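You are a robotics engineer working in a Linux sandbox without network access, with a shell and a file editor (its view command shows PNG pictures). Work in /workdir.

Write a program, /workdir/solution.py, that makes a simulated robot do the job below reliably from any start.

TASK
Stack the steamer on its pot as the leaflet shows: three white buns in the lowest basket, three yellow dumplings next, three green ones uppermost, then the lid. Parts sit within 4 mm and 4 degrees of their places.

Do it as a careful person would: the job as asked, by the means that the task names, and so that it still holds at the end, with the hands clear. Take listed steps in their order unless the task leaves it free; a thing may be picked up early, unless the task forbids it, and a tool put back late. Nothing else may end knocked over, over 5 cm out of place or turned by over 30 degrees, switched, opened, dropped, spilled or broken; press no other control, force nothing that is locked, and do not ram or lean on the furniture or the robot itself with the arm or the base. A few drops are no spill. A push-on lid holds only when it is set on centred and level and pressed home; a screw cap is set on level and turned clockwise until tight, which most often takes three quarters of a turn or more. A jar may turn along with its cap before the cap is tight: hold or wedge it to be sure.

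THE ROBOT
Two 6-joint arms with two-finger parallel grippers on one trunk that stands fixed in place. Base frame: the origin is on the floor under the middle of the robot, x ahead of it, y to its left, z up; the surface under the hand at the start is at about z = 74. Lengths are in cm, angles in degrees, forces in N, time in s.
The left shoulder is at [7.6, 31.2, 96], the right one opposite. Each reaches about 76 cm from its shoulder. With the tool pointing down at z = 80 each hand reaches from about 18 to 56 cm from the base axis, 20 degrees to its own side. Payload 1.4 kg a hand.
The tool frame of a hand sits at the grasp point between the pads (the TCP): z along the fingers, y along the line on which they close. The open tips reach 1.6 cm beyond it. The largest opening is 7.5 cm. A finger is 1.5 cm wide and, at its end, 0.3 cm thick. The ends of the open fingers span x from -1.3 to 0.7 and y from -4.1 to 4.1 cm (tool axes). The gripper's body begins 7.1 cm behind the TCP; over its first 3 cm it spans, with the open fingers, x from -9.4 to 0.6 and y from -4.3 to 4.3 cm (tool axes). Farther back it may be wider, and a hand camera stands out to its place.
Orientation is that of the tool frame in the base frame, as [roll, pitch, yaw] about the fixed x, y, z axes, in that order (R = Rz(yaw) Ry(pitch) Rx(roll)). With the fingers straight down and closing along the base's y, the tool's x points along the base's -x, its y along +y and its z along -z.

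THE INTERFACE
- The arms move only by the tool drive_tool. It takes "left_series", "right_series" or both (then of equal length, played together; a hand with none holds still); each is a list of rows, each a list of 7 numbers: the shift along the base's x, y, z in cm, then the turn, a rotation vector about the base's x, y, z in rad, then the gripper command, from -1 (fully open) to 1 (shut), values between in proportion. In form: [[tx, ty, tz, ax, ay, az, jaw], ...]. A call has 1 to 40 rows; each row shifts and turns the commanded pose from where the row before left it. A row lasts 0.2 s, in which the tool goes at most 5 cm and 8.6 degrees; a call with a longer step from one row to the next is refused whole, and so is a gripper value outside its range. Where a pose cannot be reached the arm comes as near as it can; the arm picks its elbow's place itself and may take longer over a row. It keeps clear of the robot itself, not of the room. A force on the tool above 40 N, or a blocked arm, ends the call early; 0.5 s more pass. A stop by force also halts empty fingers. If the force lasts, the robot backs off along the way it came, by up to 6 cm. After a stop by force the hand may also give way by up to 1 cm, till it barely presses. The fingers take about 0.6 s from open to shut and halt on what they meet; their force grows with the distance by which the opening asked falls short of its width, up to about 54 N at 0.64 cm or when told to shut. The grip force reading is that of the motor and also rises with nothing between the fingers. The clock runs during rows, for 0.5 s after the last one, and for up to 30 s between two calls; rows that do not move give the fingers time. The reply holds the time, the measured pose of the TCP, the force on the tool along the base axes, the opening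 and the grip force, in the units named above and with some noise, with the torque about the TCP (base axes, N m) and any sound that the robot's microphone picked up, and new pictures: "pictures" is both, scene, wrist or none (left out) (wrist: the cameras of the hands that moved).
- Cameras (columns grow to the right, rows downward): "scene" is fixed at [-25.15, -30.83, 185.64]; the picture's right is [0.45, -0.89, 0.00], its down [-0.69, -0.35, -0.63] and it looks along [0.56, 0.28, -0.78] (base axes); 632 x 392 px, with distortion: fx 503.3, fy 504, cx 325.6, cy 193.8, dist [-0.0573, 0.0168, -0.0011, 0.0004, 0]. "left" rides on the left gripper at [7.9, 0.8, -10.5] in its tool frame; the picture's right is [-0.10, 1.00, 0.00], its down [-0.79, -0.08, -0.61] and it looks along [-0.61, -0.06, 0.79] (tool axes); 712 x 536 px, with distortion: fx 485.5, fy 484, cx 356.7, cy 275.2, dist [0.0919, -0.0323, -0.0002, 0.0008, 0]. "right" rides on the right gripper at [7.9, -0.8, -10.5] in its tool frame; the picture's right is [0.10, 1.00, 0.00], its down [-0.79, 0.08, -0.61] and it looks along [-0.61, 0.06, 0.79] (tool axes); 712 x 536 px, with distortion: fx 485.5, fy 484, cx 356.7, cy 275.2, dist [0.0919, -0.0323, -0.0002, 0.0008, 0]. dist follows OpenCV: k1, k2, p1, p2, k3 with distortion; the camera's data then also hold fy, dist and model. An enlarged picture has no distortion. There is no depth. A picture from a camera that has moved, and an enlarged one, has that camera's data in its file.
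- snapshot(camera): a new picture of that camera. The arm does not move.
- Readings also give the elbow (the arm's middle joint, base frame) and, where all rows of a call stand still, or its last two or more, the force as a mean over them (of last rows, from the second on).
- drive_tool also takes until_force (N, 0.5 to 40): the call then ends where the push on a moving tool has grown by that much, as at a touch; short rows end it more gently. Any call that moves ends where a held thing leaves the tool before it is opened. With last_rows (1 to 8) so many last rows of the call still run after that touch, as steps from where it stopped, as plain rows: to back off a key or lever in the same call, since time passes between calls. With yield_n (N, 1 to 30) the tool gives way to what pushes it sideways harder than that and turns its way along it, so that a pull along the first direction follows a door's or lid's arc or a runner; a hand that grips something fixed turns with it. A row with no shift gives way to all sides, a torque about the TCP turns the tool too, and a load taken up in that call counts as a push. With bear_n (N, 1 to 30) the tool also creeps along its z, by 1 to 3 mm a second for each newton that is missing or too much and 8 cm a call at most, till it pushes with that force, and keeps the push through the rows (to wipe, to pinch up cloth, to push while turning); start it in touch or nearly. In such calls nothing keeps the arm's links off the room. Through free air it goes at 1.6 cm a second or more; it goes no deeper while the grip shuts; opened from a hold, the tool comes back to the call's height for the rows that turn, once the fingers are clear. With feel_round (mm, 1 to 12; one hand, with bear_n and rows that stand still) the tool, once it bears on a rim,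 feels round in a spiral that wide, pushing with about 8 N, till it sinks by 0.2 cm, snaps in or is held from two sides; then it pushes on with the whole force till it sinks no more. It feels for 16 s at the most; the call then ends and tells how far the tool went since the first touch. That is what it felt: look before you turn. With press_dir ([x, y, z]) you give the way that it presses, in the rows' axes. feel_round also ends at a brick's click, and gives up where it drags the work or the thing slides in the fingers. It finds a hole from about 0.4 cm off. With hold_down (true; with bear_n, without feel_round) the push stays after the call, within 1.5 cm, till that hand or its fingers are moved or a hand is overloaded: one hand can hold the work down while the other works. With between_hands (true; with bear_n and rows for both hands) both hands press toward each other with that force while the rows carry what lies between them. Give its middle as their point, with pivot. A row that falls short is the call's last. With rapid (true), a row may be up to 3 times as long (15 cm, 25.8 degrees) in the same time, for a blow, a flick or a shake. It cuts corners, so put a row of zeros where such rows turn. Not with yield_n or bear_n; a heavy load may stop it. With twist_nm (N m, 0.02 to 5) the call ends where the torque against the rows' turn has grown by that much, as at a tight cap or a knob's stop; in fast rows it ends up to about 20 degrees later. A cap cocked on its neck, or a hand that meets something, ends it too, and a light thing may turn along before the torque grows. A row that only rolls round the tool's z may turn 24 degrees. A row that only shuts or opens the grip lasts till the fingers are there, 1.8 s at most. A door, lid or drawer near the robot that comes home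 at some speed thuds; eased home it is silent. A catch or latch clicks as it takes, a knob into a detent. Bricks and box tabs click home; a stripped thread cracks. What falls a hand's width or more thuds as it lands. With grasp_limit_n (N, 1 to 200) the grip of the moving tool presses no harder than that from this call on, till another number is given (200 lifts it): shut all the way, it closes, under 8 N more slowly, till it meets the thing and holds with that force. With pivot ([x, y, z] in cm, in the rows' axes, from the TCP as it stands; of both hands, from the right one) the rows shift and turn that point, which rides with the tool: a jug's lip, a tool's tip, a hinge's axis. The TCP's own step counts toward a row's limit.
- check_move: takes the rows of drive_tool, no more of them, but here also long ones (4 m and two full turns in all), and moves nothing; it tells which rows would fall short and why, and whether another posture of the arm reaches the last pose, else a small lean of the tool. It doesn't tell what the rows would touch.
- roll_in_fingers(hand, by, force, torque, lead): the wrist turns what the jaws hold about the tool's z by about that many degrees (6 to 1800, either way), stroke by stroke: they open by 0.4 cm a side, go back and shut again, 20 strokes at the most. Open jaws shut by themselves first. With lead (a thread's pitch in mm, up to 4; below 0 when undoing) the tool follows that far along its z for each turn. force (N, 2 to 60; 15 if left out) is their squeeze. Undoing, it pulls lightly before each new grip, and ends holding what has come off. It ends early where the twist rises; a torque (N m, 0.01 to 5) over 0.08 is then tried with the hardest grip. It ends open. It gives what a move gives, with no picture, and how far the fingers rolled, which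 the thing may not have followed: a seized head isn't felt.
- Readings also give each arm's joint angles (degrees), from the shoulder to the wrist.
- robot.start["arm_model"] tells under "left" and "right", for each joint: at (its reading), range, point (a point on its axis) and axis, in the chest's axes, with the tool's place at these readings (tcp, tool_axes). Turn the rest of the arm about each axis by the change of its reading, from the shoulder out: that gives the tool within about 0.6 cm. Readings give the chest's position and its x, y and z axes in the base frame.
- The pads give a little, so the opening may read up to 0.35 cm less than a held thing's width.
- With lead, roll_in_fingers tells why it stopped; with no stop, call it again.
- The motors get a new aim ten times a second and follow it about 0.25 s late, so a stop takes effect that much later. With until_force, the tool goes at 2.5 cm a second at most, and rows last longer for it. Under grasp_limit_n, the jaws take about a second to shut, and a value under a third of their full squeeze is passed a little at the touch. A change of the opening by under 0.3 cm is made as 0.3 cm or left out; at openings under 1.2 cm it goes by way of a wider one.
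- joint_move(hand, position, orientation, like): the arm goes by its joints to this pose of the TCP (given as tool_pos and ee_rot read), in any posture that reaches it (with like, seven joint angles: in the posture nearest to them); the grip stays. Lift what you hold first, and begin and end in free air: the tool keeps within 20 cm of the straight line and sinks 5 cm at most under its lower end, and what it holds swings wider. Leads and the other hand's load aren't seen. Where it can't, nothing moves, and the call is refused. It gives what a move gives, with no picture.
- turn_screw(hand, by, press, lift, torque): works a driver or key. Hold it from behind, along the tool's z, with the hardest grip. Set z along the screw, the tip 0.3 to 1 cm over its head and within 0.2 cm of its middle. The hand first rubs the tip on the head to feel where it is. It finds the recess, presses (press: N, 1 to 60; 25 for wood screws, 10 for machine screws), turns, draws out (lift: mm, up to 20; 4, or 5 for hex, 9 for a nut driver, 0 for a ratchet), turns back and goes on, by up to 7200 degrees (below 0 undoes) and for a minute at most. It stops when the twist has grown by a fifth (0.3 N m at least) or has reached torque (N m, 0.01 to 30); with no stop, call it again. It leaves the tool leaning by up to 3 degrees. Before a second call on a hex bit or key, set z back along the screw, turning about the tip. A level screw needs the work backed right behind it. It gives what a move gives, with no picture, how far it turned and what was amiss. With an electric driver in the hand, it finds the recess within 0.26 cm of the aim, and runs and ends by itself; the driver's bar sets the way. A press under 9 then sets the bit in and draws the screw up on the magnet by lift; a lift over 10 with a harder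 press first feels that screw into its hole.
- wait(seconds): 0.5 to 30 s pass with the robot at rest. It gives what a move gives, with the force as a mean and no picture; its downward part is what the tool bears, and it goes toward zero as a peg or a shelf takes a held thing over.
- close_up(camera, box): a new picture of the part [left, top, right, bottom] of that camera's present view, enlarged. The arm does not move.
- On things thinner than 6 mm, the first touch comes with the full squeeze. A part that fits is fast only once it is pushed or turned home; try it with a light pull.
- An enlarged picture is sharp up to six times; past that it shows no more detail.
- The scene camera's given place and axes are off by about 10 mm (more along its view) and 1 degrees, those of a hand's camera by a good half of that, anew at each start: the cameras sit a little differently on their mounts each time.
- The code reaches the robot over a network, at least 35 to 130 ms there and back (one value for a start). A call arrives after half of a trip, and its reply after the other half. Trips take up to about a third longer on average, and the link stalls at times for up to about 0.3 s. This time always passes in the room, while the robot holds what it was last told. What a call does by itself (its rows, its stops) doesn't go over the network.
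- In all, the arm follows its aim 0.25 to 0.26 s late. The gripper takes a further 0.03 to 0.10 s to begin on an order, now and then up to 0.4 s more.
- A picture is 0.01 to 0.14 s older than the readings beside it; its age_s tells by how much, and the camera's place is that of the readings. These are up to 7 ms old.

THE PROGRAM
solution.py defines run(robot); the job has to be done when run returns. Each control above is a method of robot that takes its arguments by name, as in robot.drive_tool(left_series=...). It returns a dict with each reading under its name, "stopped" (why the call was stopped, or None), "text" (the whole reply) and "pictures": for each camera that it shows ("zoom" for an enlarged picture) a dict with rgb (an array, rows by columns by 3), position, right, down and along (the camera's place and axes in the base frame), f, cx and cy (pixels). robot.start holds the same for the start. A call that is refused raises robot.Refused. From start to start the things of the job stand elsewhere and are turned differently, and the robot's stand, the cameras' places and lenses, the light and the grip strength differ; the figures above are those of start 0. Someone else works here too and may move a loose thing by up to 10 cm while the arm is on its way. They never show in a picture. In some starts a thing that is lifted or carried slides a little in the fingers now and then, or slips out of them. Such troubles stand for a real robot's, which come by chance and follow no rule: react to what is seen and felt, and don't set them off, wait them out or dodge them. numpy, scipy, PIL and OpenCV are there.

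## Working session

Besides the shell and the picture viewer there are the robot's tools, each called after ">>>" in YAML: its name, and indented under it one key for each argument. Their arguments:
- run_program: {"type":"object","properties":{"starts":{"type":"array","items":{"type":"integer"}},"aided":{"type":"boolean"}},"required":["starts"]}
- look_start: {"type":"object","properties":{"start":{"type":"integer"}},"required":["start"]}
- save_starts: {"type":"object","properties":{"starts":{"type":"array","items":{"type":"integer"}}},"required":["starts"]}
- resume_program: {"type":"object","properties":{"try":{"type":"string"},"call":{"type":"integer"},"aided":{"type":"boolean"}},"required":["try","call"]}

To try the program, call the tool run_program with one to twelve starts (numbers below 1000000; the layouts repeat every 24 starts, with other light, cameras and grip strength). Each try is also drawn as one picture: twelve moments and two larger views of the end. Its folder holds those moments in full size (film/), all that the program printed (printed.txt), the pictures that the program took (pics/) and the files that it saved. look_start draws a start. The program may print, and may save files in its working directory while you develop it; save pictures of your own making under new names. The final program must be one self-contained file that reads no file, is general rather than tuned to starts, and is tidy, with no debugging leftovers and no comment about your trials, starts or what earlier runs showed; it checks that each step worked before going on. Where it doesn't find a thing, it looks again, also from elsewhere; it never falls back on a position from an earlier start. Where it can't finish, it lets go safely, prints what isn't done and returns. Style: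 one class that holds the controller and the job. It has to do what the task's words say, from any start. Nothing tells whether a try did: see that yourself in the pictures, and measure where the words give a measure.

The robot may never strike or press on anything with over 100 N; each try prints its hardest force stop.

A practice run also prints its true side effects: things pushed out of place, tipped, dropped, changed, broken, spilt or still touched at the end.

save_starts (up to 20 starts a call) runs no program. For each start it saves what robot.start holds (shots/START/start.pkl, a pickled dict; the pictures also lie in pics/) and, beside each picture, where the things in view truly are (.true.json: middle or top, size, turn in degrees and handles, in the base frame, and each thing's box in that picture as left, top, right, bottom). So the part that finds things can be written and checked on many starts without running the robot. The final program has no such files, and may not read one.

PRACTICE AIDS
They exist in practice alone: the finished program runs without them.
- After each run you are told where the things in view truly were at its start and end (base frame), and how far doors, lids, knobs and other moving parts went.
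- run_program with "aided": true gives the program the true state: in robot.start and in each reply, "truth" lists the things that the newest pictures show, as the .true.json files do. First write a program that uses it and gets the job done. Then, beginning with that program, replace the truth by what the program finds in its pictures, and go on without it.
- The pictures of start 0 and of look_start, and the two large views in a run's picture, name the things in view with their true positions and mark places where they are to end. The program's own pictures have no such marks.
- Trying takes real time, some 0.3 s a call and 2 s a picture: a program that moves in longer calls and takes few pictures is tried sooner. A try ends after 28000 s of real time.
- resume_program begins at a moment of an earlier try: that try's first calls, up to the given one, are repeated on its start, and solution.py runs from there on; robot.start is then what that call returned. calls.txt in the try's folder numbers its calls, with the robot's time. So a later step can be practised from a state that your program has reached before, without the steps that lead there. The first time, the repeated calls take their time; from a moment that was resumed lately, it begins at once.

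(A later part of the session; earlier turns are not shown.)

```bash
cd /workdir; ls; wc -l src/*; cat mk.sh; cat src/a_head.py
```

```text
dev
mk.sh
pics
runs
shots
solution.py
src
src_v1
src_v2
src_v3
start0
  435 src/a_head.py
  357 src/b_est.py
  135 src/c_find.py
  239 src/d_plan.py
  169 src/e_move.py
  381 src/f_job.py
  114 src/z_dev.py
 1830 total
#!/bin/bash
# usage: mk.sh [experiment file]
cd /workdir; cat src/[a-y]_*.py src/z_dev.py $1 > solution.py; python -c "import ast;ast.parse(open('solution.py').read())"
"""Stack the dumpling steamer on its pot as the leaflet shows.

Both hand cameras look at the table. One Kalman filter matches the outlines of the
parts to the pictures and so learns where the parts are and how each arm truly
differs from its readings. Every part is then picked, measured in the hand, set
down and checked, in the order of the leaflet. Lengths are in cm, angles in degrees.
"""
from contextlib import suppress

import cv2
import numpy as np
from numpy.linalg import inv, norm
from scipy.spatial.distance import cdist
from scipy.spatial.transform import Rotation


class Record:
    """A bundle of named values."""

    def __init__(self, **values):
        self.__dict__.update(values)


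class Setback(Exception):
    """A step did not work out as planned."""


# ---------------------------------------------------------------- the robot
HANDS = ("left", "right")
OTHER = {"left": "right", "right": "left"}
SIDE = {"left": 1, "right": -1}
UP = np.array([0.0, 0.0, 1.0])
AXES = np.eye(3)[[2, 1, 1, 1, 0, 2]]
UPPER_ARM, FOREARM, ELBOW_SET = 26.4, np.hypot(6, 24.5), np.arctan2(6, 24.5)
STRETCH = 51.0                                   # shoulder to wrist, just short of straight
JOINT_LOW = np.array([-100, -80, 15, -83, -82, -113])
JOINT_HIGH = np.array([100, 112, 165, 83, 82, 113])
FRICTION = np.array([0.33, 0.2, 0.5, 0.65, 0.58, 0.77])  # how far an unloaded joint trails its aim
DRAG = np.array([0, 0.14, 0.09, 0.35, 1.2, 0])           # and how much farther for each N m on it
DROOP = np.array([0, 0.04, 0.02, 0.1, 0.7, 0])           # how far it gives to each N m of the arm's weight
GIVE = np.array([0.7, 0.7, 0.7, 5.7, 5.7, 5.7])          # and to each N m of a load
DRIFT = np.array([0.03, 0.03, 0.03, 0.05, 0.05, 0.05])   # how far the commanded pose may stray from its record
SHOULDER_LIFT = np.eye(6)[1]
BACKLASH = np.array([0.13, 0.07, 0.02, 0.02, 0.08, 0.04])
LINK_MASSES = ((1, (0, 0, 13), 1.2), (2, (-5, 0, 12), 1.0), (3, (0, 0, 5), 0.45),
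               (4, (0, 0, 1), 0.4), (5, (0, 0, 7), 0.7))
FULL_OPENING = 7.5
TRUNK_FRONT, TRUNK_TOP = 15.0, 94.0
ARM_MARGIN = 2.0                                 # extra room between the two arms
VIEW_LEAD = 22.0                                 # from the fingers' line to the clear part of the picture
FINGERTIP = (0.55, 0.13, 1.6)                    # x, y beyond the pad, z

# What the filter learns about an arm, six numbers each: usual value and spread.
ARM_ERRORS = {
    "zero": (np.zeros(6), [2, 2, 2, 2.5, 2.5, 2.5]),
    "stand": (np.zeros(6), [1, 1, 1, 1, 1, 1]),
    "mount": (np.zeros(6), [0.5, 0.5, 0.5, 0.7, 0.7, 0.7]),
    "play": (BACKLASH, [0.05] * 6),
    "sag": ([0, 0.04, 0.03, 0.35, 0.8, 0.5], [0.01, 0.04, 0.04, 0.25, 0.4, 0.3]),
    "wobble": (np.zeros(6), [0.06, 0.06, 0.06, 0.1, 0.1, 0.1]),
    "illusion": (np.zeros(6), [0.1, 0.1, 0.1, 2, 2, 2]),   # how far off a dumpling seems between the fingers
}

# ---------------------------------------------------------------- the parts
TABLE, BOARD_TOP = 74.0, 75.2
FOOT, FLOOR = 0.8, 1.2                           # a basket's foot and slats, above its bottom
WALL = 7.55                                      # radius of the middle of a basket's wall
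RING = 3.65                                      # radius on which the dumplings sit
LAYERS = ("bun", "shumai", "green")

# rings: (radius, height, half that shows it); hull: (radius, height) of a convex body;
# solids: (inner radius, outer radius, bottom, top); spots: (radius, height) showing the tint.
SHAPES = {
    "pot": Record(
        radius=8.3, height=6.0, tint="plain", spots=[(7.8, 6.0)],
        rings=[(8.27, 6.0, "far"), (8.3, 6.0, "near"), (7.35, 5.82, "far face"), (7.42, 5.96, "near face")],
        sides=[], solids=[(7.3, 8.3, 0, 6.0), (0, 7.4, 0, 0.3)]),
    "basket": Record(
        radius=7.9, height=5.8, tint="yellow", spots=[(7.55, 5.8)],
        rings=[(8.0, 5.8, "far"), (7.97, 5.78, "near"), (7.28, 5.67, "far face"), (7.31, 5.74, "near face"),
               (7.97, 0.77, "near")],
        sides=[(7.95, 1.2, 5.5)], solids=[(7.2, 7.9, FOOT, 5.8), (0, 7.0, 0, FLOOR)]),
    "lid": Record(
        radius=7.9, height=5.9, tint="yellow", spots=[(5.0, 3.6)],
        rings=[(8.0, 2.93, "far"), (7.98, 2.98, "near"), (7.98, 0.79, "near")],
        sides=[(7.97, 1.1, 2.8)], solids=[(0, 7.9, FOOT, 3.1), (0, 5.0, 0, 3.8), (0, 3.0, 0, 4.1), (0, 1.2, 0, 5.9)]),
    "bun": Record(
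        radius=2.3, height=3.4, tint="white", spots=[(1.0, 2.6)],
        hull=[(1.5, 0), (2.0, .3), (2.22, .8), (2.29, 1.35), (2.2, 1.95), (1.76, 2.55), (1.05, 2.97), (.48, 3.4)], sides=[],
        solids=[(0, 2.3, 0, 1.9), (0, 1.8, 0, 2.6), (0, 0.9, 0, 3.4)]),
    "shumai": Record(
        radius=1.85, height=3.2, tint="pink", spots=[(0.8, 3.0)],
        hull=[(1.55, 0), (1.77, .3), (1.8, 1.0), (1.78, 2.9)], sides=[],
        solids=[(0, 1.85, 0, 3.2)]),
    "green": Record(
        radius=2.0, height=3.2, tint="green", spots=[(0.9, 2.4)],
        hull=[(1.3, 0), (1.75, .28), (1.95, .75), (2.0, 1.27), (1.92, 1.85), (1.54, 2.4), (.92, 2.8), (.42, 3.2)], sides=[],
        solids=[(0, 2.0, 0, 1.8), (0, 1.6, 0, 2.45), (0, 0.8, 0, 3.2)]),
}
HANDLE = np.array([(8.5, 2.2), (9.6, 2.05), (10.3, 1.3), (10.3, -1.3), (9.6, -2.05), (8.5, -2.2)])
HANDLE_HEIGHT, HANDLE_WIRE = 4.75, 0.33
BOARD_SIZE = np.array([40.0, 12.0])
LEAFLET_BEHIND, LEAFLET_LEAN, LEAFLET_TOP = 13.5, 0.45, 101.0
WORK_AREA = ((16, 94), (-32, 54))

# How a part is held: at which height and where on the fingers, how wide they read on it and when
# just clear of it, and how hard they grip; its mass (kg).
HOLDS = {
    "basket": Record(height=4.9, pinch=(0, 0, 0), width=0.62, loose=1.55, force=35, mass=0.09),
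    "lid": Record(height=5.25, pinch=(0, 0, 1.0), width=2.2, loose=3.2, force=25, mass=0.08),
    "bun": Record(height=1.35, pinch=(0.3, 0, 0.9), width=4.15, loose=5.1, force=2, mass=0.03),
    "shumai": Record(height=2.1, pinch=(0.3, 0, 0.85), width=3.2, loose=4.15, force=2, mass=0.02),
    "green": Record(height=1.27, pinch=(0.3, 0, 0.9), width=3.5, loose=4.5, force=2, mass=0.02),
}
DROPS = (0.1, 0.45, 0.8)                         # heights over the slats at which a dumpling may be let go
LIFT = 3.5                                       # how far above its grip a hand is clear of a part
PARTS = {"basket": 3, "lid": 1, "pot": 1, "green": 3, "shumai": 3, "bun": 3}

# Tolerances of a trim: shifts along and turns about x, y, z.
ROUGH = (0.25, 0.25, 0.6, 2.5, 2.5, 2.5)
GRASPING = (0.15, 0.15, 0.18, 2.5, 2.5, 2.5)
AIMING = (0.08, 0.08, 0.2, 3, 3, 3)
SETTING = (0.14, 0.14, 0.45, 5, 5, 5)
SEATING = (0.09, 0.09, 0.2, 1.3, 1.3, 1.3)

# How far a placed part may be off: sideways, in height, in tilt and in the turn of its slats.
SOFT_LIMITS, LIMITS, TASK_LIMITS = (0.28, 0.4, 10, 1), (0.24, 0.25, 2.5, 2), (0.4, 0.4, 4, 4)

# Tool poses well above the table: place, heading, tilt.
PARKED = {"left": ((27, 44, 98), 0, 10), "right": ((28, -30, 98), 0, 10)}
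SURVEY = {
    "left": (((44, 20, 98), -35, 12), ((50, 30, 94), -70, 15), ((58, 34, 97), 5, 32), ((60, 20, 96), -10, 35),
             ((52, 8, 98), -35, 25), ((36, 8, 95), -75, 12)),
    "right": (((40, 2, 96), 45, 18), ((52, -4, 98), 45, 32), ((42, -14, 97), 0, 14), ((27, -10, 96), 50, 2),
              ((30, 2, 96), 20, 14), ((44, 2, 94), 80, 25)),
}
SEARCH_PLACES = ((50, 16), (36, 0), (60, 30), (74, 34), (76, 16), (62, 2), (48, -14), (28, -10), (36, -24))

OUTLINE_ERROR = np.array([0.03, 0.03, 0.03, 0.2, 0.2, 0.2])
SOFT_OUTLINE_ERROR = np.array([0.05, 0.05, 0.05, 3, 3, 3])

# Spreads of a thing's pose: shifts along x, y, z and tilts about x, y.
STANDING = (1.0, 1.0, 0.02, 0.1, 0.1)            # newly found on a flat top
NUDGED = (0.5, 0.5, 0.05, 0.5, 0.5)              # touched where it stands
SHIFTED = (0.25, 0.25, 0.05, 0.5, 0.5)           # touched in the stack
CARRIED = (0.08, 0.04, 0.08, 0.8, 0.8)           # after a move in the fingers
SLID = (0.7, 0.7, 0.7, 6, 6)                     # after a slide in the fingers


# ---------------------------------------------------------------- geometry
def frame(shift=(0, 0, 0), turn=(0, 0, 0)):
    """Transforms from shifts and rotation vectors. Like all helpers here, it takes stacks."""
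    shift, turn = np.broadcast_arrays(np.asarray(shift, float), np.asarray(turn, float))
    pose = np.zeros(shift.shape[:-1] + (4, 4))
    rotation = Rotation.from_rotvec(np.radians(turn).reshape(-1, 3)).as_matrix()
    pose[..., :3, :3] = rotation.reshape(shift.shape[:-1] + (3, 3))
    pose[..., :3, 3] = shift
    pose[..., 3, 3] = 1
    return pose


def nudge(six):
    return frame(six[..., :3], six[..., 3:])


def spin(axis, angle):
    return frame(turn=np.asarray(angle, float)[..., None] * np.eye(3)[axis])


def apply(pose, points):
    return np.asarray(points) @ np.swapaxes(pose[..., :3, :3], -1, -2) + pose[..., None, :3, 3]


def step(start, end):
    """The shift and the rotation vector, in outer axes, from one pose to another."""
    rotation = end[..., :3, :3] @ np.swapaxes(start[..., :3, :3], -1, -2)
    turn = Rotation.from_matrix(rotation.reshape(-1, 3, 3)).as_rotvec(degrees=True)
    return np.concatenate([end[..., :3, 3] - start[..., :3, 3], turn.reshape(rotation.shape[:-1])], -1)


def unit(vectors):
    return vectors / np.maximum(norm(vectors, axis=-1, keepdims=True), 1e-9)


def level(angle):
    angle = np.radians(angle)
    return np.stack([np.cos(angle), np.sin(angle), 0 * angle], -1)


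def bearing(vector):
    return np.degrees(np.arctan2(vector[..., 1], vector[..., 0]))


def wrap(angle, period=360):
    return (angle + period / 2) % period - period / 2


def grid(*axes):
    return [a.ravel() for a in np.meshgrid(*axes, indexing="ij")]


def tool_pose(place, heading, tilt):
    """Fingers down, then raised by tilt toward heading; the camera hangs below and behind."""
    return frame(place) @ spin(2, heading) @ spin(1, 180 - np.asarray(tilt, float))


# ---------------------------------------------------------------- the arm as it reads
def shoulder(hand):
    return np.array([6.0, 30.0 * SIDE[hand], 96.0])


def links(hand, joints):
    """The frames of the six joints and of the tool."""
    origins = (shoulder(hand), (2, 0, 0), (0, 0, UPPER_ARM), (-6, 0, 24.5), (0, 0, 7.41), (0, 0, 0))
    frames = [np.eye(4)]
    for i, origin in enumerate(origins):
        frames.append(frames[-1] @ frame(origin, joints[..., i, None] * AXES[i]))
    return frames[1:] + [frames[-1] @ frame((4.4, 0, 16.62))]


def forward(hand, joints):
    return links(hand, joints)[-1]


def inverse(hand, pose):
    """Joint angles for a tool pose, and the room left to the arm's limits (below 0: out of reach)."""
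    x_axis, z_axis = pose[..., :3, 0], pose[..., :3, 2]
    wrist = pose[..., :3, 3] - 4.4 * x_axis - 16.62 * z_axis - shoulder(hand)
    swing = bearing(wrist)
    ahead, across = level(swing), level(swing + 90)
    pitch = np.arctan2((z_axis * ahead).sum(-1), z_axis[..., 2]) % (2 * np.pi)
    out = norm(wrist[..., :2], axis=-1) - 2 - 7.41 * np.sin(pitch)
    up = wrist[..., 2] - 7.41 * np.cos(pitch)
    span = np.hypot(out, up)
    bend = np.arccos(np.clip((span ** 2 - UPPER_ARM ** 2 - FOREARM ** 2) / (2 * UPPER_ARM * FOREARM), -1, 1))
    lean = np.arctan2(out, up) - np.arctan2(FOREARM * np.sin(bend), UPPER_ARM + FOREARM * np.cos(bend))
    unrolled = ahead * np.cos(pitch)[..., None] - np.sin(pitch)[..., None] * UP
    roll = np.arctan2((np.cross(unrolled, x_axis) * z_axis).sum(-1), (unrolled * x_axis).sum(-1))
    yaw = -np.arcsin(np.clip((z_axis * across).sum(-1), -1, 1))
    elbow = bend + ELBOW_SET
    joints = np.degrees(np.stack([np.radians(swing), lean, elbow, pitch - lean - elbow, yaw, roll], -1))
    room = np.minimum(joints - JOINT_LOW, JOINT_HIGH - joints).min(-1) / 5
    return joints, np.minimum(room, STRETCH - span)


def weight_torques(hand, joints, masses=LINK_MASSES):
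    frames = links(hand, joints)
    torques = np.zeros(joints.shape)
    for link, centre, mass in masses:
        centre = apply(frames[link], [centre])[..., 0, :]
        for j in range(min(link + 1, 6)):
            moment = np.cross(centre - frames[j][..., :3, 3], (0, 0, -0.0981 * mass))
            torques[..., j] += (moment * (frames[j][..., :3, :3] @ AXES[j])).sum(-1)
    return torques


def above(hand, pose, height, tip=0):
    """Tool poses raised by a height and tipped up on the way, as a stretched arm has to lift them."""
    place = pose[..., :3, 3]
    sideways = level(bearing(place - shoulder(hand)) - 90)
    return frame(place + height * UP, np.asarray(0.9 * height + tip)[..., None] * sideways) @ frame(-place) @ pose


def finger(side, opening):
    """Points on the edges of one wedge-shaped finger, in the tool frame."""
    low, high = np.arange(1.6, -7.1, -0.43), np.array([1.6, 1, 0.3, -0.5, -1.4, -2.4, -3.9, -5, -7])
    z = np.r_[low, high]
    x = np.r_[0.65 + 0 * low, np.interp(-high, [-1.6, 0.3, 2.4, 3.9, 5, 7], [-0.7, -2.3, -4.4, -6.2, -8.6, -9.4])]
    thickness = np.interp(-z, [-1.6, -0.8, 1.1, 2.5, 7], [0.3, 0.45, 0.52, 1.05, 2.4])
    return np.vstack([np.c_[x, side * (opening / 2 + t), z] for t in (0 * z, thickness)])


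# ---------------------------------------------------------------- pictures
def project(view, points):
    """Pixels of points given in the camera's frame."""
    depth = np.maximum(points[..., 2], 1.0)
    x, y = points[..., 0] / depth, points[..., 1] / depth
    k1, k2, p1, p2 = view.distortion[:4]
    r2 = np.minimum(x * x + y * y, 1.5)
    gain = 1 + r2 * (k1 + k2 * r2)
    return np.stack([x * gain + 2 * p1 * x * y + p2 * (r2 + 2 * x * x),
                     y * gain + 2 * p2 * x * y + p1 * (r2 + 2 * y * y)], -1) * view.focal + view.centre


def lookup(image, pixels, *layer):
    """Values of an image (or of layers of a stack of images) at the nearest pixels."""
    rows, columns = image.shape[-2:]
    return image[(*layer, np.clip(pixels[..., 1] + 0.5, 0, rows - 1).astype(int),
                  np.clip(pixels[..., 0] + 0.5, 0, columns - 1).astype(int))]


def edge_maps(soft):
    """For eight directions, how surely an edge runs near each pixel (fine and coarse), and the grain."""
    gx, gy = (cv2.Sobel(soft, cv2.CV_32F, *order, scale=0.125) for order in ((1, 0), (0, 1)))
    xx, xy, yy = (cv2.blur((a * b).sum(2), (3, 3)) for a, b in ((gx, gx), (gx, gy), (gy, gy)))
    grain = max(0.12, 2.5 * float(np.sqrt(np.percentile(xx + yy, 30))))
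    fine, coarse = [], []
    for c, s, _ in level(np.arange(8) * 22.5).tolist():
        across = c * c * xx + 2 * c * s * xy + s * s * yy
        strength = np.sqrt(np.maximum(across - 4 * (xx + yy - across), 0))
        sure = (255 * strength / (strength + grain)).astype(np.uint8)
        fine.append(cv2.blur(sure, (3, 3)))
        coarse.append(cv2.blur(cv2.dilate(sure, np.ones((7, 7))), (5, 5)))
    return np.array(fine), np.array(coarse), grain


def tint_maps(rgb):
    """Which pixels have which colour, with the greys of the picture taken as neutral."""
    log = np.log(cv2.GaussianBlur(rgb.astype(np.float32), (0, 0), 1.2) + 6)
    red, blue, light = log[..., 0] - log[..., 1], log[..., 2] - log[..., 1], log.mean(2)
    grey = (light > np.percentile(light, 50)) & (abs(red) < 0.25) & (abs(blue) < 0.3)
    white = light.max()
    if grey.any():
        red, blue, white = red - np.median(red[grey]), blue - np.median(blue[grey]), np.median(light[grey])
    plain = (abs(red) < 0.15) & (blue > -0.2)
    return {"green": (red < -0.14) & (blue < -0.25), "pink": (red > 0.14) & (blue > -0.22),
            "yellow": (red > -0.02) & (blue < -0.16), "plain": plain,
            "white": plain & (light > white - 0.6)}


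def outline(kind, eye):
    """Points and tangents of the edges that a part shows to an eye, all in the part's frame."""
    shape = SHAPES[kind]
    points, tangents = [], []
    if kind in LAYERS:
        sight = eye - (0, 0, shape.height / 2)
        first = unit(np.cross(sight, (1e-3, 0, 1)))
        circle = level(np.arange(0, 361, 2.0))
        normals = circle[:, :1] * first + circle[:, 1:2] * np.cross(unit(sight), first)
        normals = unit(normals + sight * 0.85 * shape.radius / (sight @ sight))
        radii, heights = np.array(shape.hull).T
        outermost = (np.outer(norm(normals[:, :2], axis=1), radii) + np.outer(normals[:, 2], heights)).argmax(1)
        edge = np.c_[unit(normals[:, :2]) * radii[outermost, None], heights[outermost]]
        lengths = np.r_[0, np.cumsum(norm(np.cross(np.diff(edge, axis=0), unit(sight)), axis=1))]
        edge = np.stack([np.interp(np.arange(40) / 40 * lengths[-1], lengths, column) for column in edge.T], 1)
        points.append(edge)
        tangents.append(unit(np.roll(edge, 1, 0) - np.roll(edge, -1, 0)))
    else:
        outward = level(np.arange(0, 360, np.clip(norm(eye) / 6, 2, 5)))
        for radius, height, half in shape.rings:
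            ring = outward * radius + (0, 0, height)
            sight = unit(eye - ring)
            keep = (sight * outward).sum(1) * (1 if "near" in half else -1) > 0.02
            if "face" in half:
                keep &= sight[:, 2] > 0.25
            points.append(ring[keep])
            tangents.append(np.cross(UP, outward[keep]))
    for radius, bottom, top in shape.sides:
        heights = np.arange(bottom, top, 0.4)
        if norm(eye[:2]) > max(1.1 * radius, 0.5 * eye[2]):
            for side in (-1, 1):
                angle = bearing(eye) + side * np.degrees(np.arccos(radius / norm(eye[:2])))
                points.append(radius * level(angle) + np.outer(heights, UP))
                tangents.append(np.tile(UP, (len(heights), 1)))
    return np.vstack(points), np.vstack(tangents)


def distance(kind, points):
    """How far points lie outside a part (below 0: inside), in the part's frame."""
    radius, height = np.hypot(points[..., 0], points[..., 1]), points[..., 2]
    least = np.inf
    for inner, outer, bottom, top in SHAPES[kind].solids:
        out = np.maximum(radius - outer, inner - radius) if inner else radius - outer
        up = np.maximum(height - top, bottom - height)
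        least = np.minimum(least, np.hypot(np.maximum(out, 0), np.maximum(up, 0)) + np.minimum(np.maximum(out, up), 0))
    return least


def surface(kind):
    """Points on a part's rims, in its frame."""
    circle = level(np.arange(0, 360, 30.0 if kind in LAYERS else 12.0))
    rims = SHAPES[kind].hull[:4] if kind in LAYERS else [(7.0, 0), (7.9, FOOT), SHAPES[kind].rings[0][:2]]
    return np.vstack([radius * circle + (0, 0, height) for radius, height in rims])


def body_grip(kind, heading, tilt, roll):
    """The tool's pose in the frame of a dumpling or the lid that it holds."""
    hold = HOLDS[kind]
    return tool_pose(hold.height * UP, heading, tilt) @ spin(2, roll) @ frame(np.negative(hold.pinch))


def wall_grip(heading, tilt, side):
    """The tool's pose in the frame of a basket whose wall it pinches."""
    height = HOLDS["basket"].height + np.clip(0.02 * (tilt - 45), -0.2, 0.4)
    return tool_pose(WALL * level(heading + 90 * side) + 0.15 * level(heading) + np.outer(height, UP), heading, tilt)


def blocks(kind, points, eye):
    """Which points a part hides from an eye, all in the part's frame."""
    ray = eye - points
    hidden = np.zeros(len(points), bool)
    a, b = (ray[:, :2] ** 2).sum(1) + 1e-9, (ray[:, :2] * points[:, :2]).sum(1)
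    for inner, outer, bottom, top in SHAPES[kind].solids:
        radius = (inner + outer) / 2 if inner else outer - 0.15
        root = np.sqrt(np.maximum(b * b - a * ((points[:, :2] ** 2).sum(1) - radius ** 2), 0))
        enter, leave = (-b - root) / a, (-b + root) / a
        for first, last in ((enter, enter), (leave, leave)) if inner else ((enter, leave),):
            first, last = np.maximum(first, 0), np.minimum(last, 1)
            heights = points[:, 2] + np.array([first, last]) * ray[:, 2]
            hidden |= (root > 0) & (first <= last) & (heights.max(0) > bottom + 0.05) & (heights.min(0) < top - 0.12)
    return hidden


def edge_pixels(view, pose, points, tangents):
    """Pixels of edge points of a part at a pose in the camera's frame, and the normals there."""
    pixels = project(view, apply(pose, points))
    along = unit(project(view, apply(pose, points + 0.05 * tangents)) - pixels)
    return pixels, along[..., ::-1] * (1, -1)


def edge_score(view, maps, poses, points, tangents):
    """For each pose, the summed edge strength under the outline and the number of points in view."""
    normals = edge_pixels(view, poses[len(poses) // 2], points, tangents)[1]
    directions = np.round(bearing(normals) / 22.5).astype(int) % 8
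    pixels = project(view, apply(poses, points))
    shown = lookup(view.clear, pixels) > 0
    return (lookup(maps, pixels, directions) * shown).sum(1) / 255, shown.sum(1)


def trace(view, pixels, normals, reach):
    """How far along each normal the picture's edge lies, and whether there is one."""
    offsets = np.arange(-reach - 1, reach + 1.1, 0.5)
    line = pixels[:, None] + offsets[:, None] * normals[:, None]
    along = normals[:, None, ::-1] * (1, -1)
    colours = sum(cv2.remap(view.soft, (line + k * along).astype(np.float32), None, cv2.INTER_LINEAR)
                  for k in (-2, 0, 2)) / 3
    slope, offsets = norm(colours[:, 2:] - colours[:, :-2], axis=2), offsets[1:-1]
    peaks = (slope[:, 1:-1] >= slope[:, :-2]) & (slope[:, 1:-1] >= slope[:, 2:])
    best = np.argmax(peaks * slope[:, 1:-1] * np.exp(-0.5 * (offsets[1:-1] / reach) ** 2), 1)
    rows = np.arange(len(pixels))
    before, at, after = (slope[rows, best + k] for k in range(3))
    shift = 0.25 * (before - after) / np.minimum(before - 2 * at + after, -1e-6)
    return offsets[best + 1] + np.clip(shift, -0.25, 0.25), peaks[rows, best] & (at > view.grain)
```

```bash
cd /workdir; cat src/b_est.py
```

```text
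class Steamer:
    """The controller and the job."""

    def __init__(self, robot):
        self.robot = robot
        self.random = np.random.default_rng(0)
        self.things, self.slots, self.homes, self.last_places = [], [], [], {}
        self.board = self.leaflet = self.handles = None
        self.base = Record(kind="pot", thing=None)
        self.state = np.concatenate([usual for _ in HANDS for usual, _ in ARM_ERRORS.values()]).astype(float)
        self.covariance = np.diag(np.concatenate([spread for _ in HANDS for _, spread in ARM_ERRORS.values()]) ** 2)
        self.arms, self.posture = {}, {}
        for i, hand in enumerate(HANDS):
            joints = self.read_joints(robot.start, hand)
            first = 6 * len(ARM_ERRORS) * i
            self.arms[hand] = Record(
                aim=joints.copy(), jaw=-1.0, extra_lag=np.zeros((2, 6)), load=None, retreat=0,
                mount=inv(self.read_pose(robot.start, hand)) @ self.read_camera(robot.start["pictures"][hand]),
                errors={name: slice(first + 6 * k, first + 6 * k + 6) for k, name in enumerate(ARM_ERRORS)})
            self.posture[hand] = Record(joints=joints, slack=np.zeros(6), opening=FULL_OPENING)

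    # ------------------------------------------------------------ readings
    @staticmethod
    def read_pose(reply, hand):
        turn = Rotation.from_euler("xyz", reply[hand + "_ee_rot"], degrees=True).as_rotvec(degrees=True)
        return frame(reply[hand + "_tool_pos"], turn)

    @staticmethod
    def read_camera(picture):
        axes = np.array([picture["right"], picture["down"], picture["along"]], float).T
        return frame(picture["position"], Rotation.from_matrix(axes).as_rotvec(degrees=True))

    def read_joints(self, reply, hand):
        """The joint readings, sharpened by the tool's place, which is read more finely."""
        joints = np.array(reply[hand + "_joint angles"], float)[[0, 1, 3, 4, 5, 6]] - (0, 0, 0, 0, 90, 0)
        if hand == "left":
            joints *= (-1, 1, 1, 1, -1, -1)
        pose = forward(hand, joints)
        slopes = step(pose, forward(hand, joints + 0.01 * np.eye(6)))[:, :3] / 0.01
        miss = reply[hand + "_tool_pos"] - pose[:3, 3]
        return joints + slopes @ np.linalg.solve(slopes.T @ slopes + 0.02 * np.eye(3), miss)

    # ------------------------------------------------------------ the estimate
    def assume(self, posture):
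        """Take the arms to be in this posture; the part of their error that is local fades."""
        for hand in HANDS:
            keep = np.exp(-norm(posture[hand].joints - self.posture[hand].joints) / 20)
            wobble = self.arms[hand].errors["wobble"]
            self.state[wobble] *= keep
            self.covariance[wobble] *= keep
            self.covariance[:, wobble] *= keep
            self.covariance[wobble, wobble] += (1 - keep ** 2) * np.diag(ARM_ERRORS["wobble"][1]) ** 2
        self.posture = dict(posture)

    def tool(self, hand, state=None, joints=None):
        """Where the tool truly is at the present joint readings, or would be at others."""
        state = self.state if state is None else state
        joints = self.posture[hand].joints if joints is None else joints
        error = {name: state[..., part] for name, part in self.arms[hand].errors.items()}
        true = (joints + error["zero"] + error["play"] * self.posture[hand].slack
                + error["sag"] * weight_torques(hand, joints))
        stand = frame(shoulder(hand)) @ nudge(error["stand"]) @ frame(-shoulder(hand))
        return stand @ forward(hand, true) @ frame((0, 0, -12)) @ nudge(error["wobble"]) @ frame((0, 0, 12))

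    def mount(self, hand, state=None):
        state = self.state if state is None else state
        return self.arms[hand].mount @ nudge(state[..., self.arms[hand].errors["mount"]])

    def camera(self, hand, state=None):
        return self.tool(hand, state) @ self.mount(hand, state)

    def own_pose(self, thing, state=None):
        """A thing's pose in the frame of the hand that holds it, else in the room."""
        five = (self.state if state is None else state)[..., thing.part]
        return thing.origin @ frame(five[..., :3], five[..., [3, 4, 4]] * (1, 1, 0))

    def pose(self, thing, state=None):
        pose = self.own_pose(thing, state)
        return self.tool(thing.hand, state) @ pose if thing.hand else pose

    def place(self, thing):
        return self.pose(thing)[:3, 3]

    def add(self, kind, place, spread=STANDING):
        size = len(self.state)
        self.state, self.covariance = np.pad(self.state, (0, 5)), np.pad(self.covariance, (0, 5))
        thing = Record(part=slice(size, size + 5), kind=kind, hand=None, misses=0, slats=0.0, slats_doubt=np.inf)
        self.things.append(thing)
        self.reset(thing, frame(place), spread)
        return thing

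    def reset(self, thing, pose, spread, hand=None):
        """Forget where a thing was, and expect it near this pose in the room or in a hand."""
        thing.origin, thing.hand = pose, hand
        self.forget(thing.part, np.diag(spread) ** 2)

    def forget(self, part, covariance):
        self.state[part] = self.covariance[part] = self.covariance[:, part] = 0
        self.covariance[part, part] = covariance

    def loosen(self, thing, spread):
        """Allow that a thing has moved, and with it what is stacked on it."""
        motion = np.zeros((len(self.state), 5))
        motion[thing.part] = np.diag(spread)
        for rider in self.riders(thing):
            motion[rider.part][:3] = (inv(rider.origin) @ thing.origin)[:3, :3] @ motion[thing.part][:3]
        self.covariance = self.covariance + motion @ motion.T

    def riders(self, thing):
        """The placed parts that rest on a thing, directly or not."""
        direct = [slot.thing for slot in self.slots if slot.thing and slot.below.thing is thing]
        return direct + [rider for part in direct for rider in self.riders(part)]

    def is_placed(self, thing):
        return any(slot.thing is thing for slot in self.slots)

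    def uncovered(self):
        """All things but those under a placed basket or lid."""
        covered = [slot.below for slot in self.slots if slot.thing and slot.kind not in LAYERS]
        covered += [slot for slot in self.slots if slot.kind in LAYERS and slot.below in covered]
        return [thing for thing in self.things if thing not in [slot.thing for slot in covered]]

    def leave(self, thing, height, spread):
        """Hand a held thing over to the room, level at a height. Its place keeps its tie to the arm's errors."""
        pose = self.pose(thing)
        origin = frame((*pose[:2, 3], height), bearing(pose[:3, 0]) * UP)
        change = np.eye(len(self.state))
        change[thing.part] = 0
        change[thing.part][:2] = self.slopes(lambda state: (inv(origin) @ self.pose(thing, state))[..., :2, 3])[1]
        self.covariance = change @ self.covariance @ change.T
        self.state[thing.part] = 0
        thing.origin, thing.hand = origin, None
        self.loosen(thing, spread)

    def slopes(self, function):
        values = function(self.state + np.vstack([0 * self.state, 0.01 * np.eye(len(self.state))]))
        return values[0], (values[1:] - values[0]).T / 0.01

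    def correct(self, predict, measured, noise):
        """An iterated Kalman update with a measurement of predict(state)."""
        before = self.state
        for _ in range(3):
            expected, slopes = self.slopes(predict)
            gain = np.linalg.solve(slopes @ self.covariance @ slopes.T + noise, slopes @ self.covariance).T
            self.state = before + gain @ (measured - expected + slopes @ (self.state - before))
        self.covariance = self.covariance - gain @ slopes @ self.covariance
        self.covariance = (self.covariance + self.covariance.T) / 2

    # ------------------------------------------------------------ seeing
    def develop(self, hand, picture):
        rgb = np.asarray(picture["rgb"])
        soft = cv2.GaussianBlur(np.sqrt(rgb.astype(np.float32)), (0, 0), 0.8)
        fine, coarse, grain = edge_maps(soft)
        return Record(hand=hand, posture=dict(self.posture), soft=soft, fine=fine, coarse=coarse, grain=grain,
                      tints=tint_maps(rgb), distortion=picture["dist"], seen=[],
                      focal=np.array([picture["f"], picture["fy"]]), centre=np.array([picture["cx"], picture["cy"]]))

    def enter(self, view):
        """Go to the moment of a view, and mark the pixels that the robot itself does not cover."""
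        self.assume(view.posture)
        view.pose = self.camera(view.hand)
        view.clear = np.zeros(view.soft.shape[:2], np.uint8)
        view.clear[6:-60, 6:-6] = 1
        for hand in HANDS:
            into_view = inv(view.pose) @ self.tool(hand)
            for side in (-1, 1):
                points = apply(into_view, finger(side, self.posture[hand].opening))
                if points[:, 2].min() > 2:
                    hull = cv2.convexHull(project(view, points).astype(np.int32))
                    cv2.fillConvexPoly(view.clear, hull, 0)
                    cv2.polylines(view.clear, [hull], True, 0, 8)
        centres, radii = self.bulk(OTHER[view.hand], self.posture[OTHER[view.hand]].joints)
        centres = apply(inv(view.pose), centres)
        for centre, pixel, radius in zip(centres, project(view, centres), radii):
            if centre[2] > 4 and abs(pixel).max() < 2000:
                cv2.circle(view.clear, pixel.astype(int).tolist(), int(radius * view.focal[0] / centre[2]), 0, -1)

    def unhidden(self, view, points, skip=None):
        """Which of these points in the room no known thing hides."""
        shown = np.ones(len(points), bool)
        for thing in self.things:
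            if thing is not skip:
                local = apply(inv(self.pose(thing)), np.vstack([points, view.pose[:3, 3]]))
                shown &= ~blocks(thing.kind, local[:-1], local[-1])
        return shown

    def visible(self, view, kind, pose, skip=None):
        """The part of an outline that no part hides, for a pose in the camera's frame."""
        eye = inv(pose)[:3, 3]
        points, tangents = outline(kind, eye)
        nearest = 4 if skip and skip.hand else 9
        keep = self.unhidden(view, apply(view.pose @ pose, points), skip) & (apply(pose, points)[:, 2] > nearest)
        if kind not in LAYERS:
            keep &= ~blocks(kind, points, eye)
        return points[keep], tangents[keep]

    def hunt(self, view, pose, spread, points, tangents):
        """The change of pose, within its spread, that lays an outline best on the picture's edges."""
        best, factor = np.zeros(6), np.linalg.cholesky(spread)
        trials = self.random.normal(size=(40, 6)) @ factor.T
        blur = np.median(project(view, apply(pose @ nudge(trials), points)).std(0).max(1))
        count, width = int(np.clip(25 * blur ** 2, 200, 5000)), 1.5
        while blur * width > 1.5:
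            trials = best + width * self.random.normal(size=(count, 6)) @ factor.T
            trials[count // 2] = best
            maps = view.coarse if blur * width > 6 else view.fine
            total, shown = edge_score(view, maps, pose @ nudge(trials), points, tangents)
            oddness = (np.linalg.solve(factor, trials.T) ** 2).sum(0)
            best = trials[np.argmax(total / np.maximum(shown, 0.7 * shown[count // 2] + 1) - 0.003 * oddness)]
            count, width = 400, 0.55 * width
        return best

    def match(self, view, thing, least_support=0.55, most_oddness=40):
        """Fit a thing's outline to a view and learn from it. True if found, None if out of sight."""
        def apparent(state):
            illusion = pinched * state[..., self.arms[view.hand].errors["illusion"]]
            return inv(self.camera(view.hand, state)) @ self.pose(thing, state) @ nudge(illusion)

        def relative(state):
            return step(np.eye(4), inv(pose) @ apparent(state))

        soft = thing.kind in LAYERS
        pinched = soft and thing.hand == view.hand
        view.pose = self.camera(view.hand)
        pose = apparent(self.state)
        points, tangents = self.visible(view, thing.kind, pose, thing)
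        needed = 14 if pinched else 18 if soft else 40
        if lookup(view.clear, project(view, apply(pose, points))).sum() < needed or pose[2, 3] > 60:
            return None
        error = np.diag(SOFT_OUTLINE_ERROR if soft else OUTLINE_ERROR) ** 2
        size_error = inv(pose)[:3, 3] * (0.008 if pinched else 0.02 if soft else 0.002)
        error[:3, :3] += np.outer(size_error, size_error)
        slopes = self.slopes(relative)[1]
        spread = slopes @ self.covariance @ slopes.T + error
        spread[5], spread[:, 5], spread[5, 5] = 0, 0, 1e-4
        change = self.hunt(view, pose, spread, points, tangents)
        scale = max(1.0, 25 / pose[2, 3]) * (1.5 if soft else 1)
        for reach in (3.5, 2.5, 2, 2):
            points, tangents = self.visible(view, thing.kind, pose @ nudge(change), thing)
            pixels, normals = edge_pixels(view, pose @ nudge(change), points, tangents)
            keep = lookup(view.clear, pixels) > 0
            if keep.sum() < 0.7 * needed:
                return None
            points, pixels, normals = points[keep], pixels[keep], normals[keep]
            offsets, found = trace(view, pixels, normals, reach * scale)
            moved = project(view, apply(pose @ nudge(change + 0.01 * np.eye(6)), points))
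            rows, more = ((moved - pixels) * normals).sum(2).T / 0.01, np.zeros(6)
            for _ in range(4):
                misfit = offsets - rows @ more
                weights = found / (1 + (misfit / (0.3 * reach * scale)) ** 2) / (0.7 * scale) ** 2
                certainty = rows.T @ (rows * weights[:, None]) + 1e-4 * np.eye(6)
                pull = rows.T @ (weights * offsets)
                more = np.linalg.solve(certainty + inv(spread), pull - inv(spread) @ change)
            change = change + more
        support = np.mean(found & (abs(misfit) < 1.2 * scale))
        oddness = change @ inv(spread) @ change
        view.log = getattr(view, "log", []) + [(thing, support, oddness, len(points), pixels, found)]  # DEV
        if support < least_support or oddness > most_oddness:
            return False
        self.correct(relative, change - more + np.linalg.solve(certainty, pull), inv(certainty) + error)
        return True

    def study(self, view):
        """Match all known things to a view, the best known first. One that does not fit may have moved a little."""
        self.enter(view)
        view.seen = []
        doubt = np.diag(self.covariance)
        for thing in sorted(self.uncovered(), key=lambda t: (bool(t.hand), t.kind in LAYERS, doubt[t.part][:3].sum())):
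            found = self.match(view, thing, most_oddness=20)
            if found is False:
                before = self.covariance
                self.loosen(thing, SLID if thing.hand else SHIFTED if self.is_placed(thing) else NUDGED)
                if not view.seen:
                    wobble = self.arms[view.hand].errors["wobble"]
                    self.covariance[wobble, wobble] += np.diag(ARM_ERRORS["wobble"][1]) ** 2 * 9
                found = self.match(view, thing, least_support=0.7, most_oddness=20)
                if not found:
                    self.covariance = before
                    thing.misses += 1
            if found:
                thing.misses = 0
                view.seen.append(thing)
        for thing in view.seen:
            if thing.kind == "basket" and not self.riders(thing):
                self.read_slats(view, thing)
        return view

    def learn_fingertips(self, views):
        """The fingertips stay dark in all views of a camera; they tell how it sits on the hand."""
        view = views[0]
        mean = np.mean([v.soft.mean(2) for v in views], 0)
        opening = view.posture[view.hand].opening
        for side in (-1, 1):
            tip = np.array([FINGERTIP]) * (1, side, 1) + (0, side * opening / 2, 0)
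            column, row = project(view, apply(inv(self.mount(view.hand)), tip))[0].astype(int)
            top, left = max(row - 80, 0), max(column - 80, 0)
            window = mean[top:row + 120, left:column + 80]
            dark = window < (np.percentile(window, 8) + np.percentile(window[:60], 50)) / 2
            labels = cv2.connectedComponents(dark.astype(np.uint8))[1]
            rows, columns = np.nonzero(labels == np.bincount(labels[-1], labels[-1] > 0).argmax())
            if rows.min() > 0:
                pixel = (left + columns[rows < rows.min() + 3].mean(), top + rows.min())
                self.correct(lambda state: project(view, apply(inv(self.mount(view.hand, state)), tip))[..., 0, :],
                             np.array(pixel), 2.0 ** 2 * np.eye(2))

    def coloured_spots(self, view):
        """The green dumplings and the pink tops of the yellow ones: (kind, height, pixel, place)."""
        spots = []
        for kind, height, radius in (("green", 1.5, 1.85), ("shumai", 2.8, 1.2)):
            mask = cv2.morphologyEx(view.tints[SHAPES[kind].tint].astype(np.uint8), cv2.MORPH_CLOSE, np.ones((5, 5)))
            _, _, boxes, centres = cv2.connectedComponentsWithStats(mask)
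            for (left, top, width, tall, area), pixel in zip(boxes[1:], centres[1:]):
                ray = view.pose[:3, :3] @ np.r_[(pixel - view.centre) / view.focal, 1]
                depth = (BOARD_TOP + height - view.pose[2, 3]) / min(ray[2], -0.1)
                size = max(width, tall) * depth / view.focal[0] / 2
                whole = min(left, top) > 0 and view.clear[top:top + tall, left:left + width].mean() > 0.97
                if whole and area > 0.6 * width * tall and 0.7 < size / radius < 1.4 and depth < 55:
                    spots.append((kind, height, pixel, view.pose[:3, 3] + depth * ray - (0, 0, height)))
        return spots

    def rough_in(self, views):
        """Bring the arms' errors down to millimetres, with the coloured dumplings as landmarks."""
        for view in views:
            self.enter(view)
            spots = self.coloured_spots(view)
            pairs = [(i, thing, self.place(thing) - spot[3]) for i, spot in enumerate(spots)
                     for thing in self.things if thing.kind == spot[0]]
            shifts = np.array([shift for _, _, shift in pairs]).reshape(-1, 3)
            known = {}
            if len(pairs) and norm(shifts, axis=1).min() < 10:
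                agree = norm(shifts[:, None] - shifts, axis=2) < 2.5
                best = np.argmax(agree.sum(1) - norm(shifts, axis=1) / 5 - 9 * (norm(shifts, axis=1) > 10))
                known = {i: thing for (i, thing, _), same in zip(pairs, agree[best]) if same}
            for i in sorted(range(len(spots)), key=lambda i: i not in known):
                kind, height, pixel, place = spots[i]
                thing = known.get(i) or self.add(kind, place, (10, 10, 0.1, 0.1, 0.1))
                self.correct(lambda state: project(view, apply(
                    inv(self.camera(view.hand, state)) @ self.pose(thing, state), [(0, 0, height)]))[..., 0, :],
                    pixel, 2.5 ** 2 * np.eye(2))
        self.things = []

    def bulk(self, hand, joints):
        """Balls (centres, radii) that cover an arm's links, gripper body and camera."""
        lens = self.mount(hand)[:3]
        balls = [(-0.6, y, -8.5, 1.6) for y in (-4.5, -1.5, 1.5, 4.5)]
        balls += [(x, y, -8.5, 2.0) for x in (-4, -8) for y in (-4, 0, 4)]
        balls += [(-4.4, 0, z, 3.4) for z in (-11.5, -14.5, -17.5)]
        balls += [(*(lens[:, 3] - behind * lens[:, 2]), radius) for behind, radius in ((0.6, 1.2), (2.3, 1.8))]
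        balls += [(x, 0, -12.3, 0.9) for x in (0.5, 2.5, 4.5, 6.5)]
        balls = np.array(balls)
        frames = links(hand, joints + self.state[self.arms[hand].errors["zero"]])
        centres = [apply(self.tool(hand, joints=joints), balls[:, :3]),
                   apply(frames[1], [(0, 0, z) for z in (14, 20, UPPER_ARM)]),
                   apply(frames[2], [(-6, 0, z) for z in (0, 6, 12, 18, 24.5)]),
                   apply(frames[3], [(0, 0, 4), (-3.5, 0, 7.4), (-7, 0, 7.4)])]
        return np.concatenate(centres, -2), np.r_[balls[:, 3], [4.0] * 11]
```

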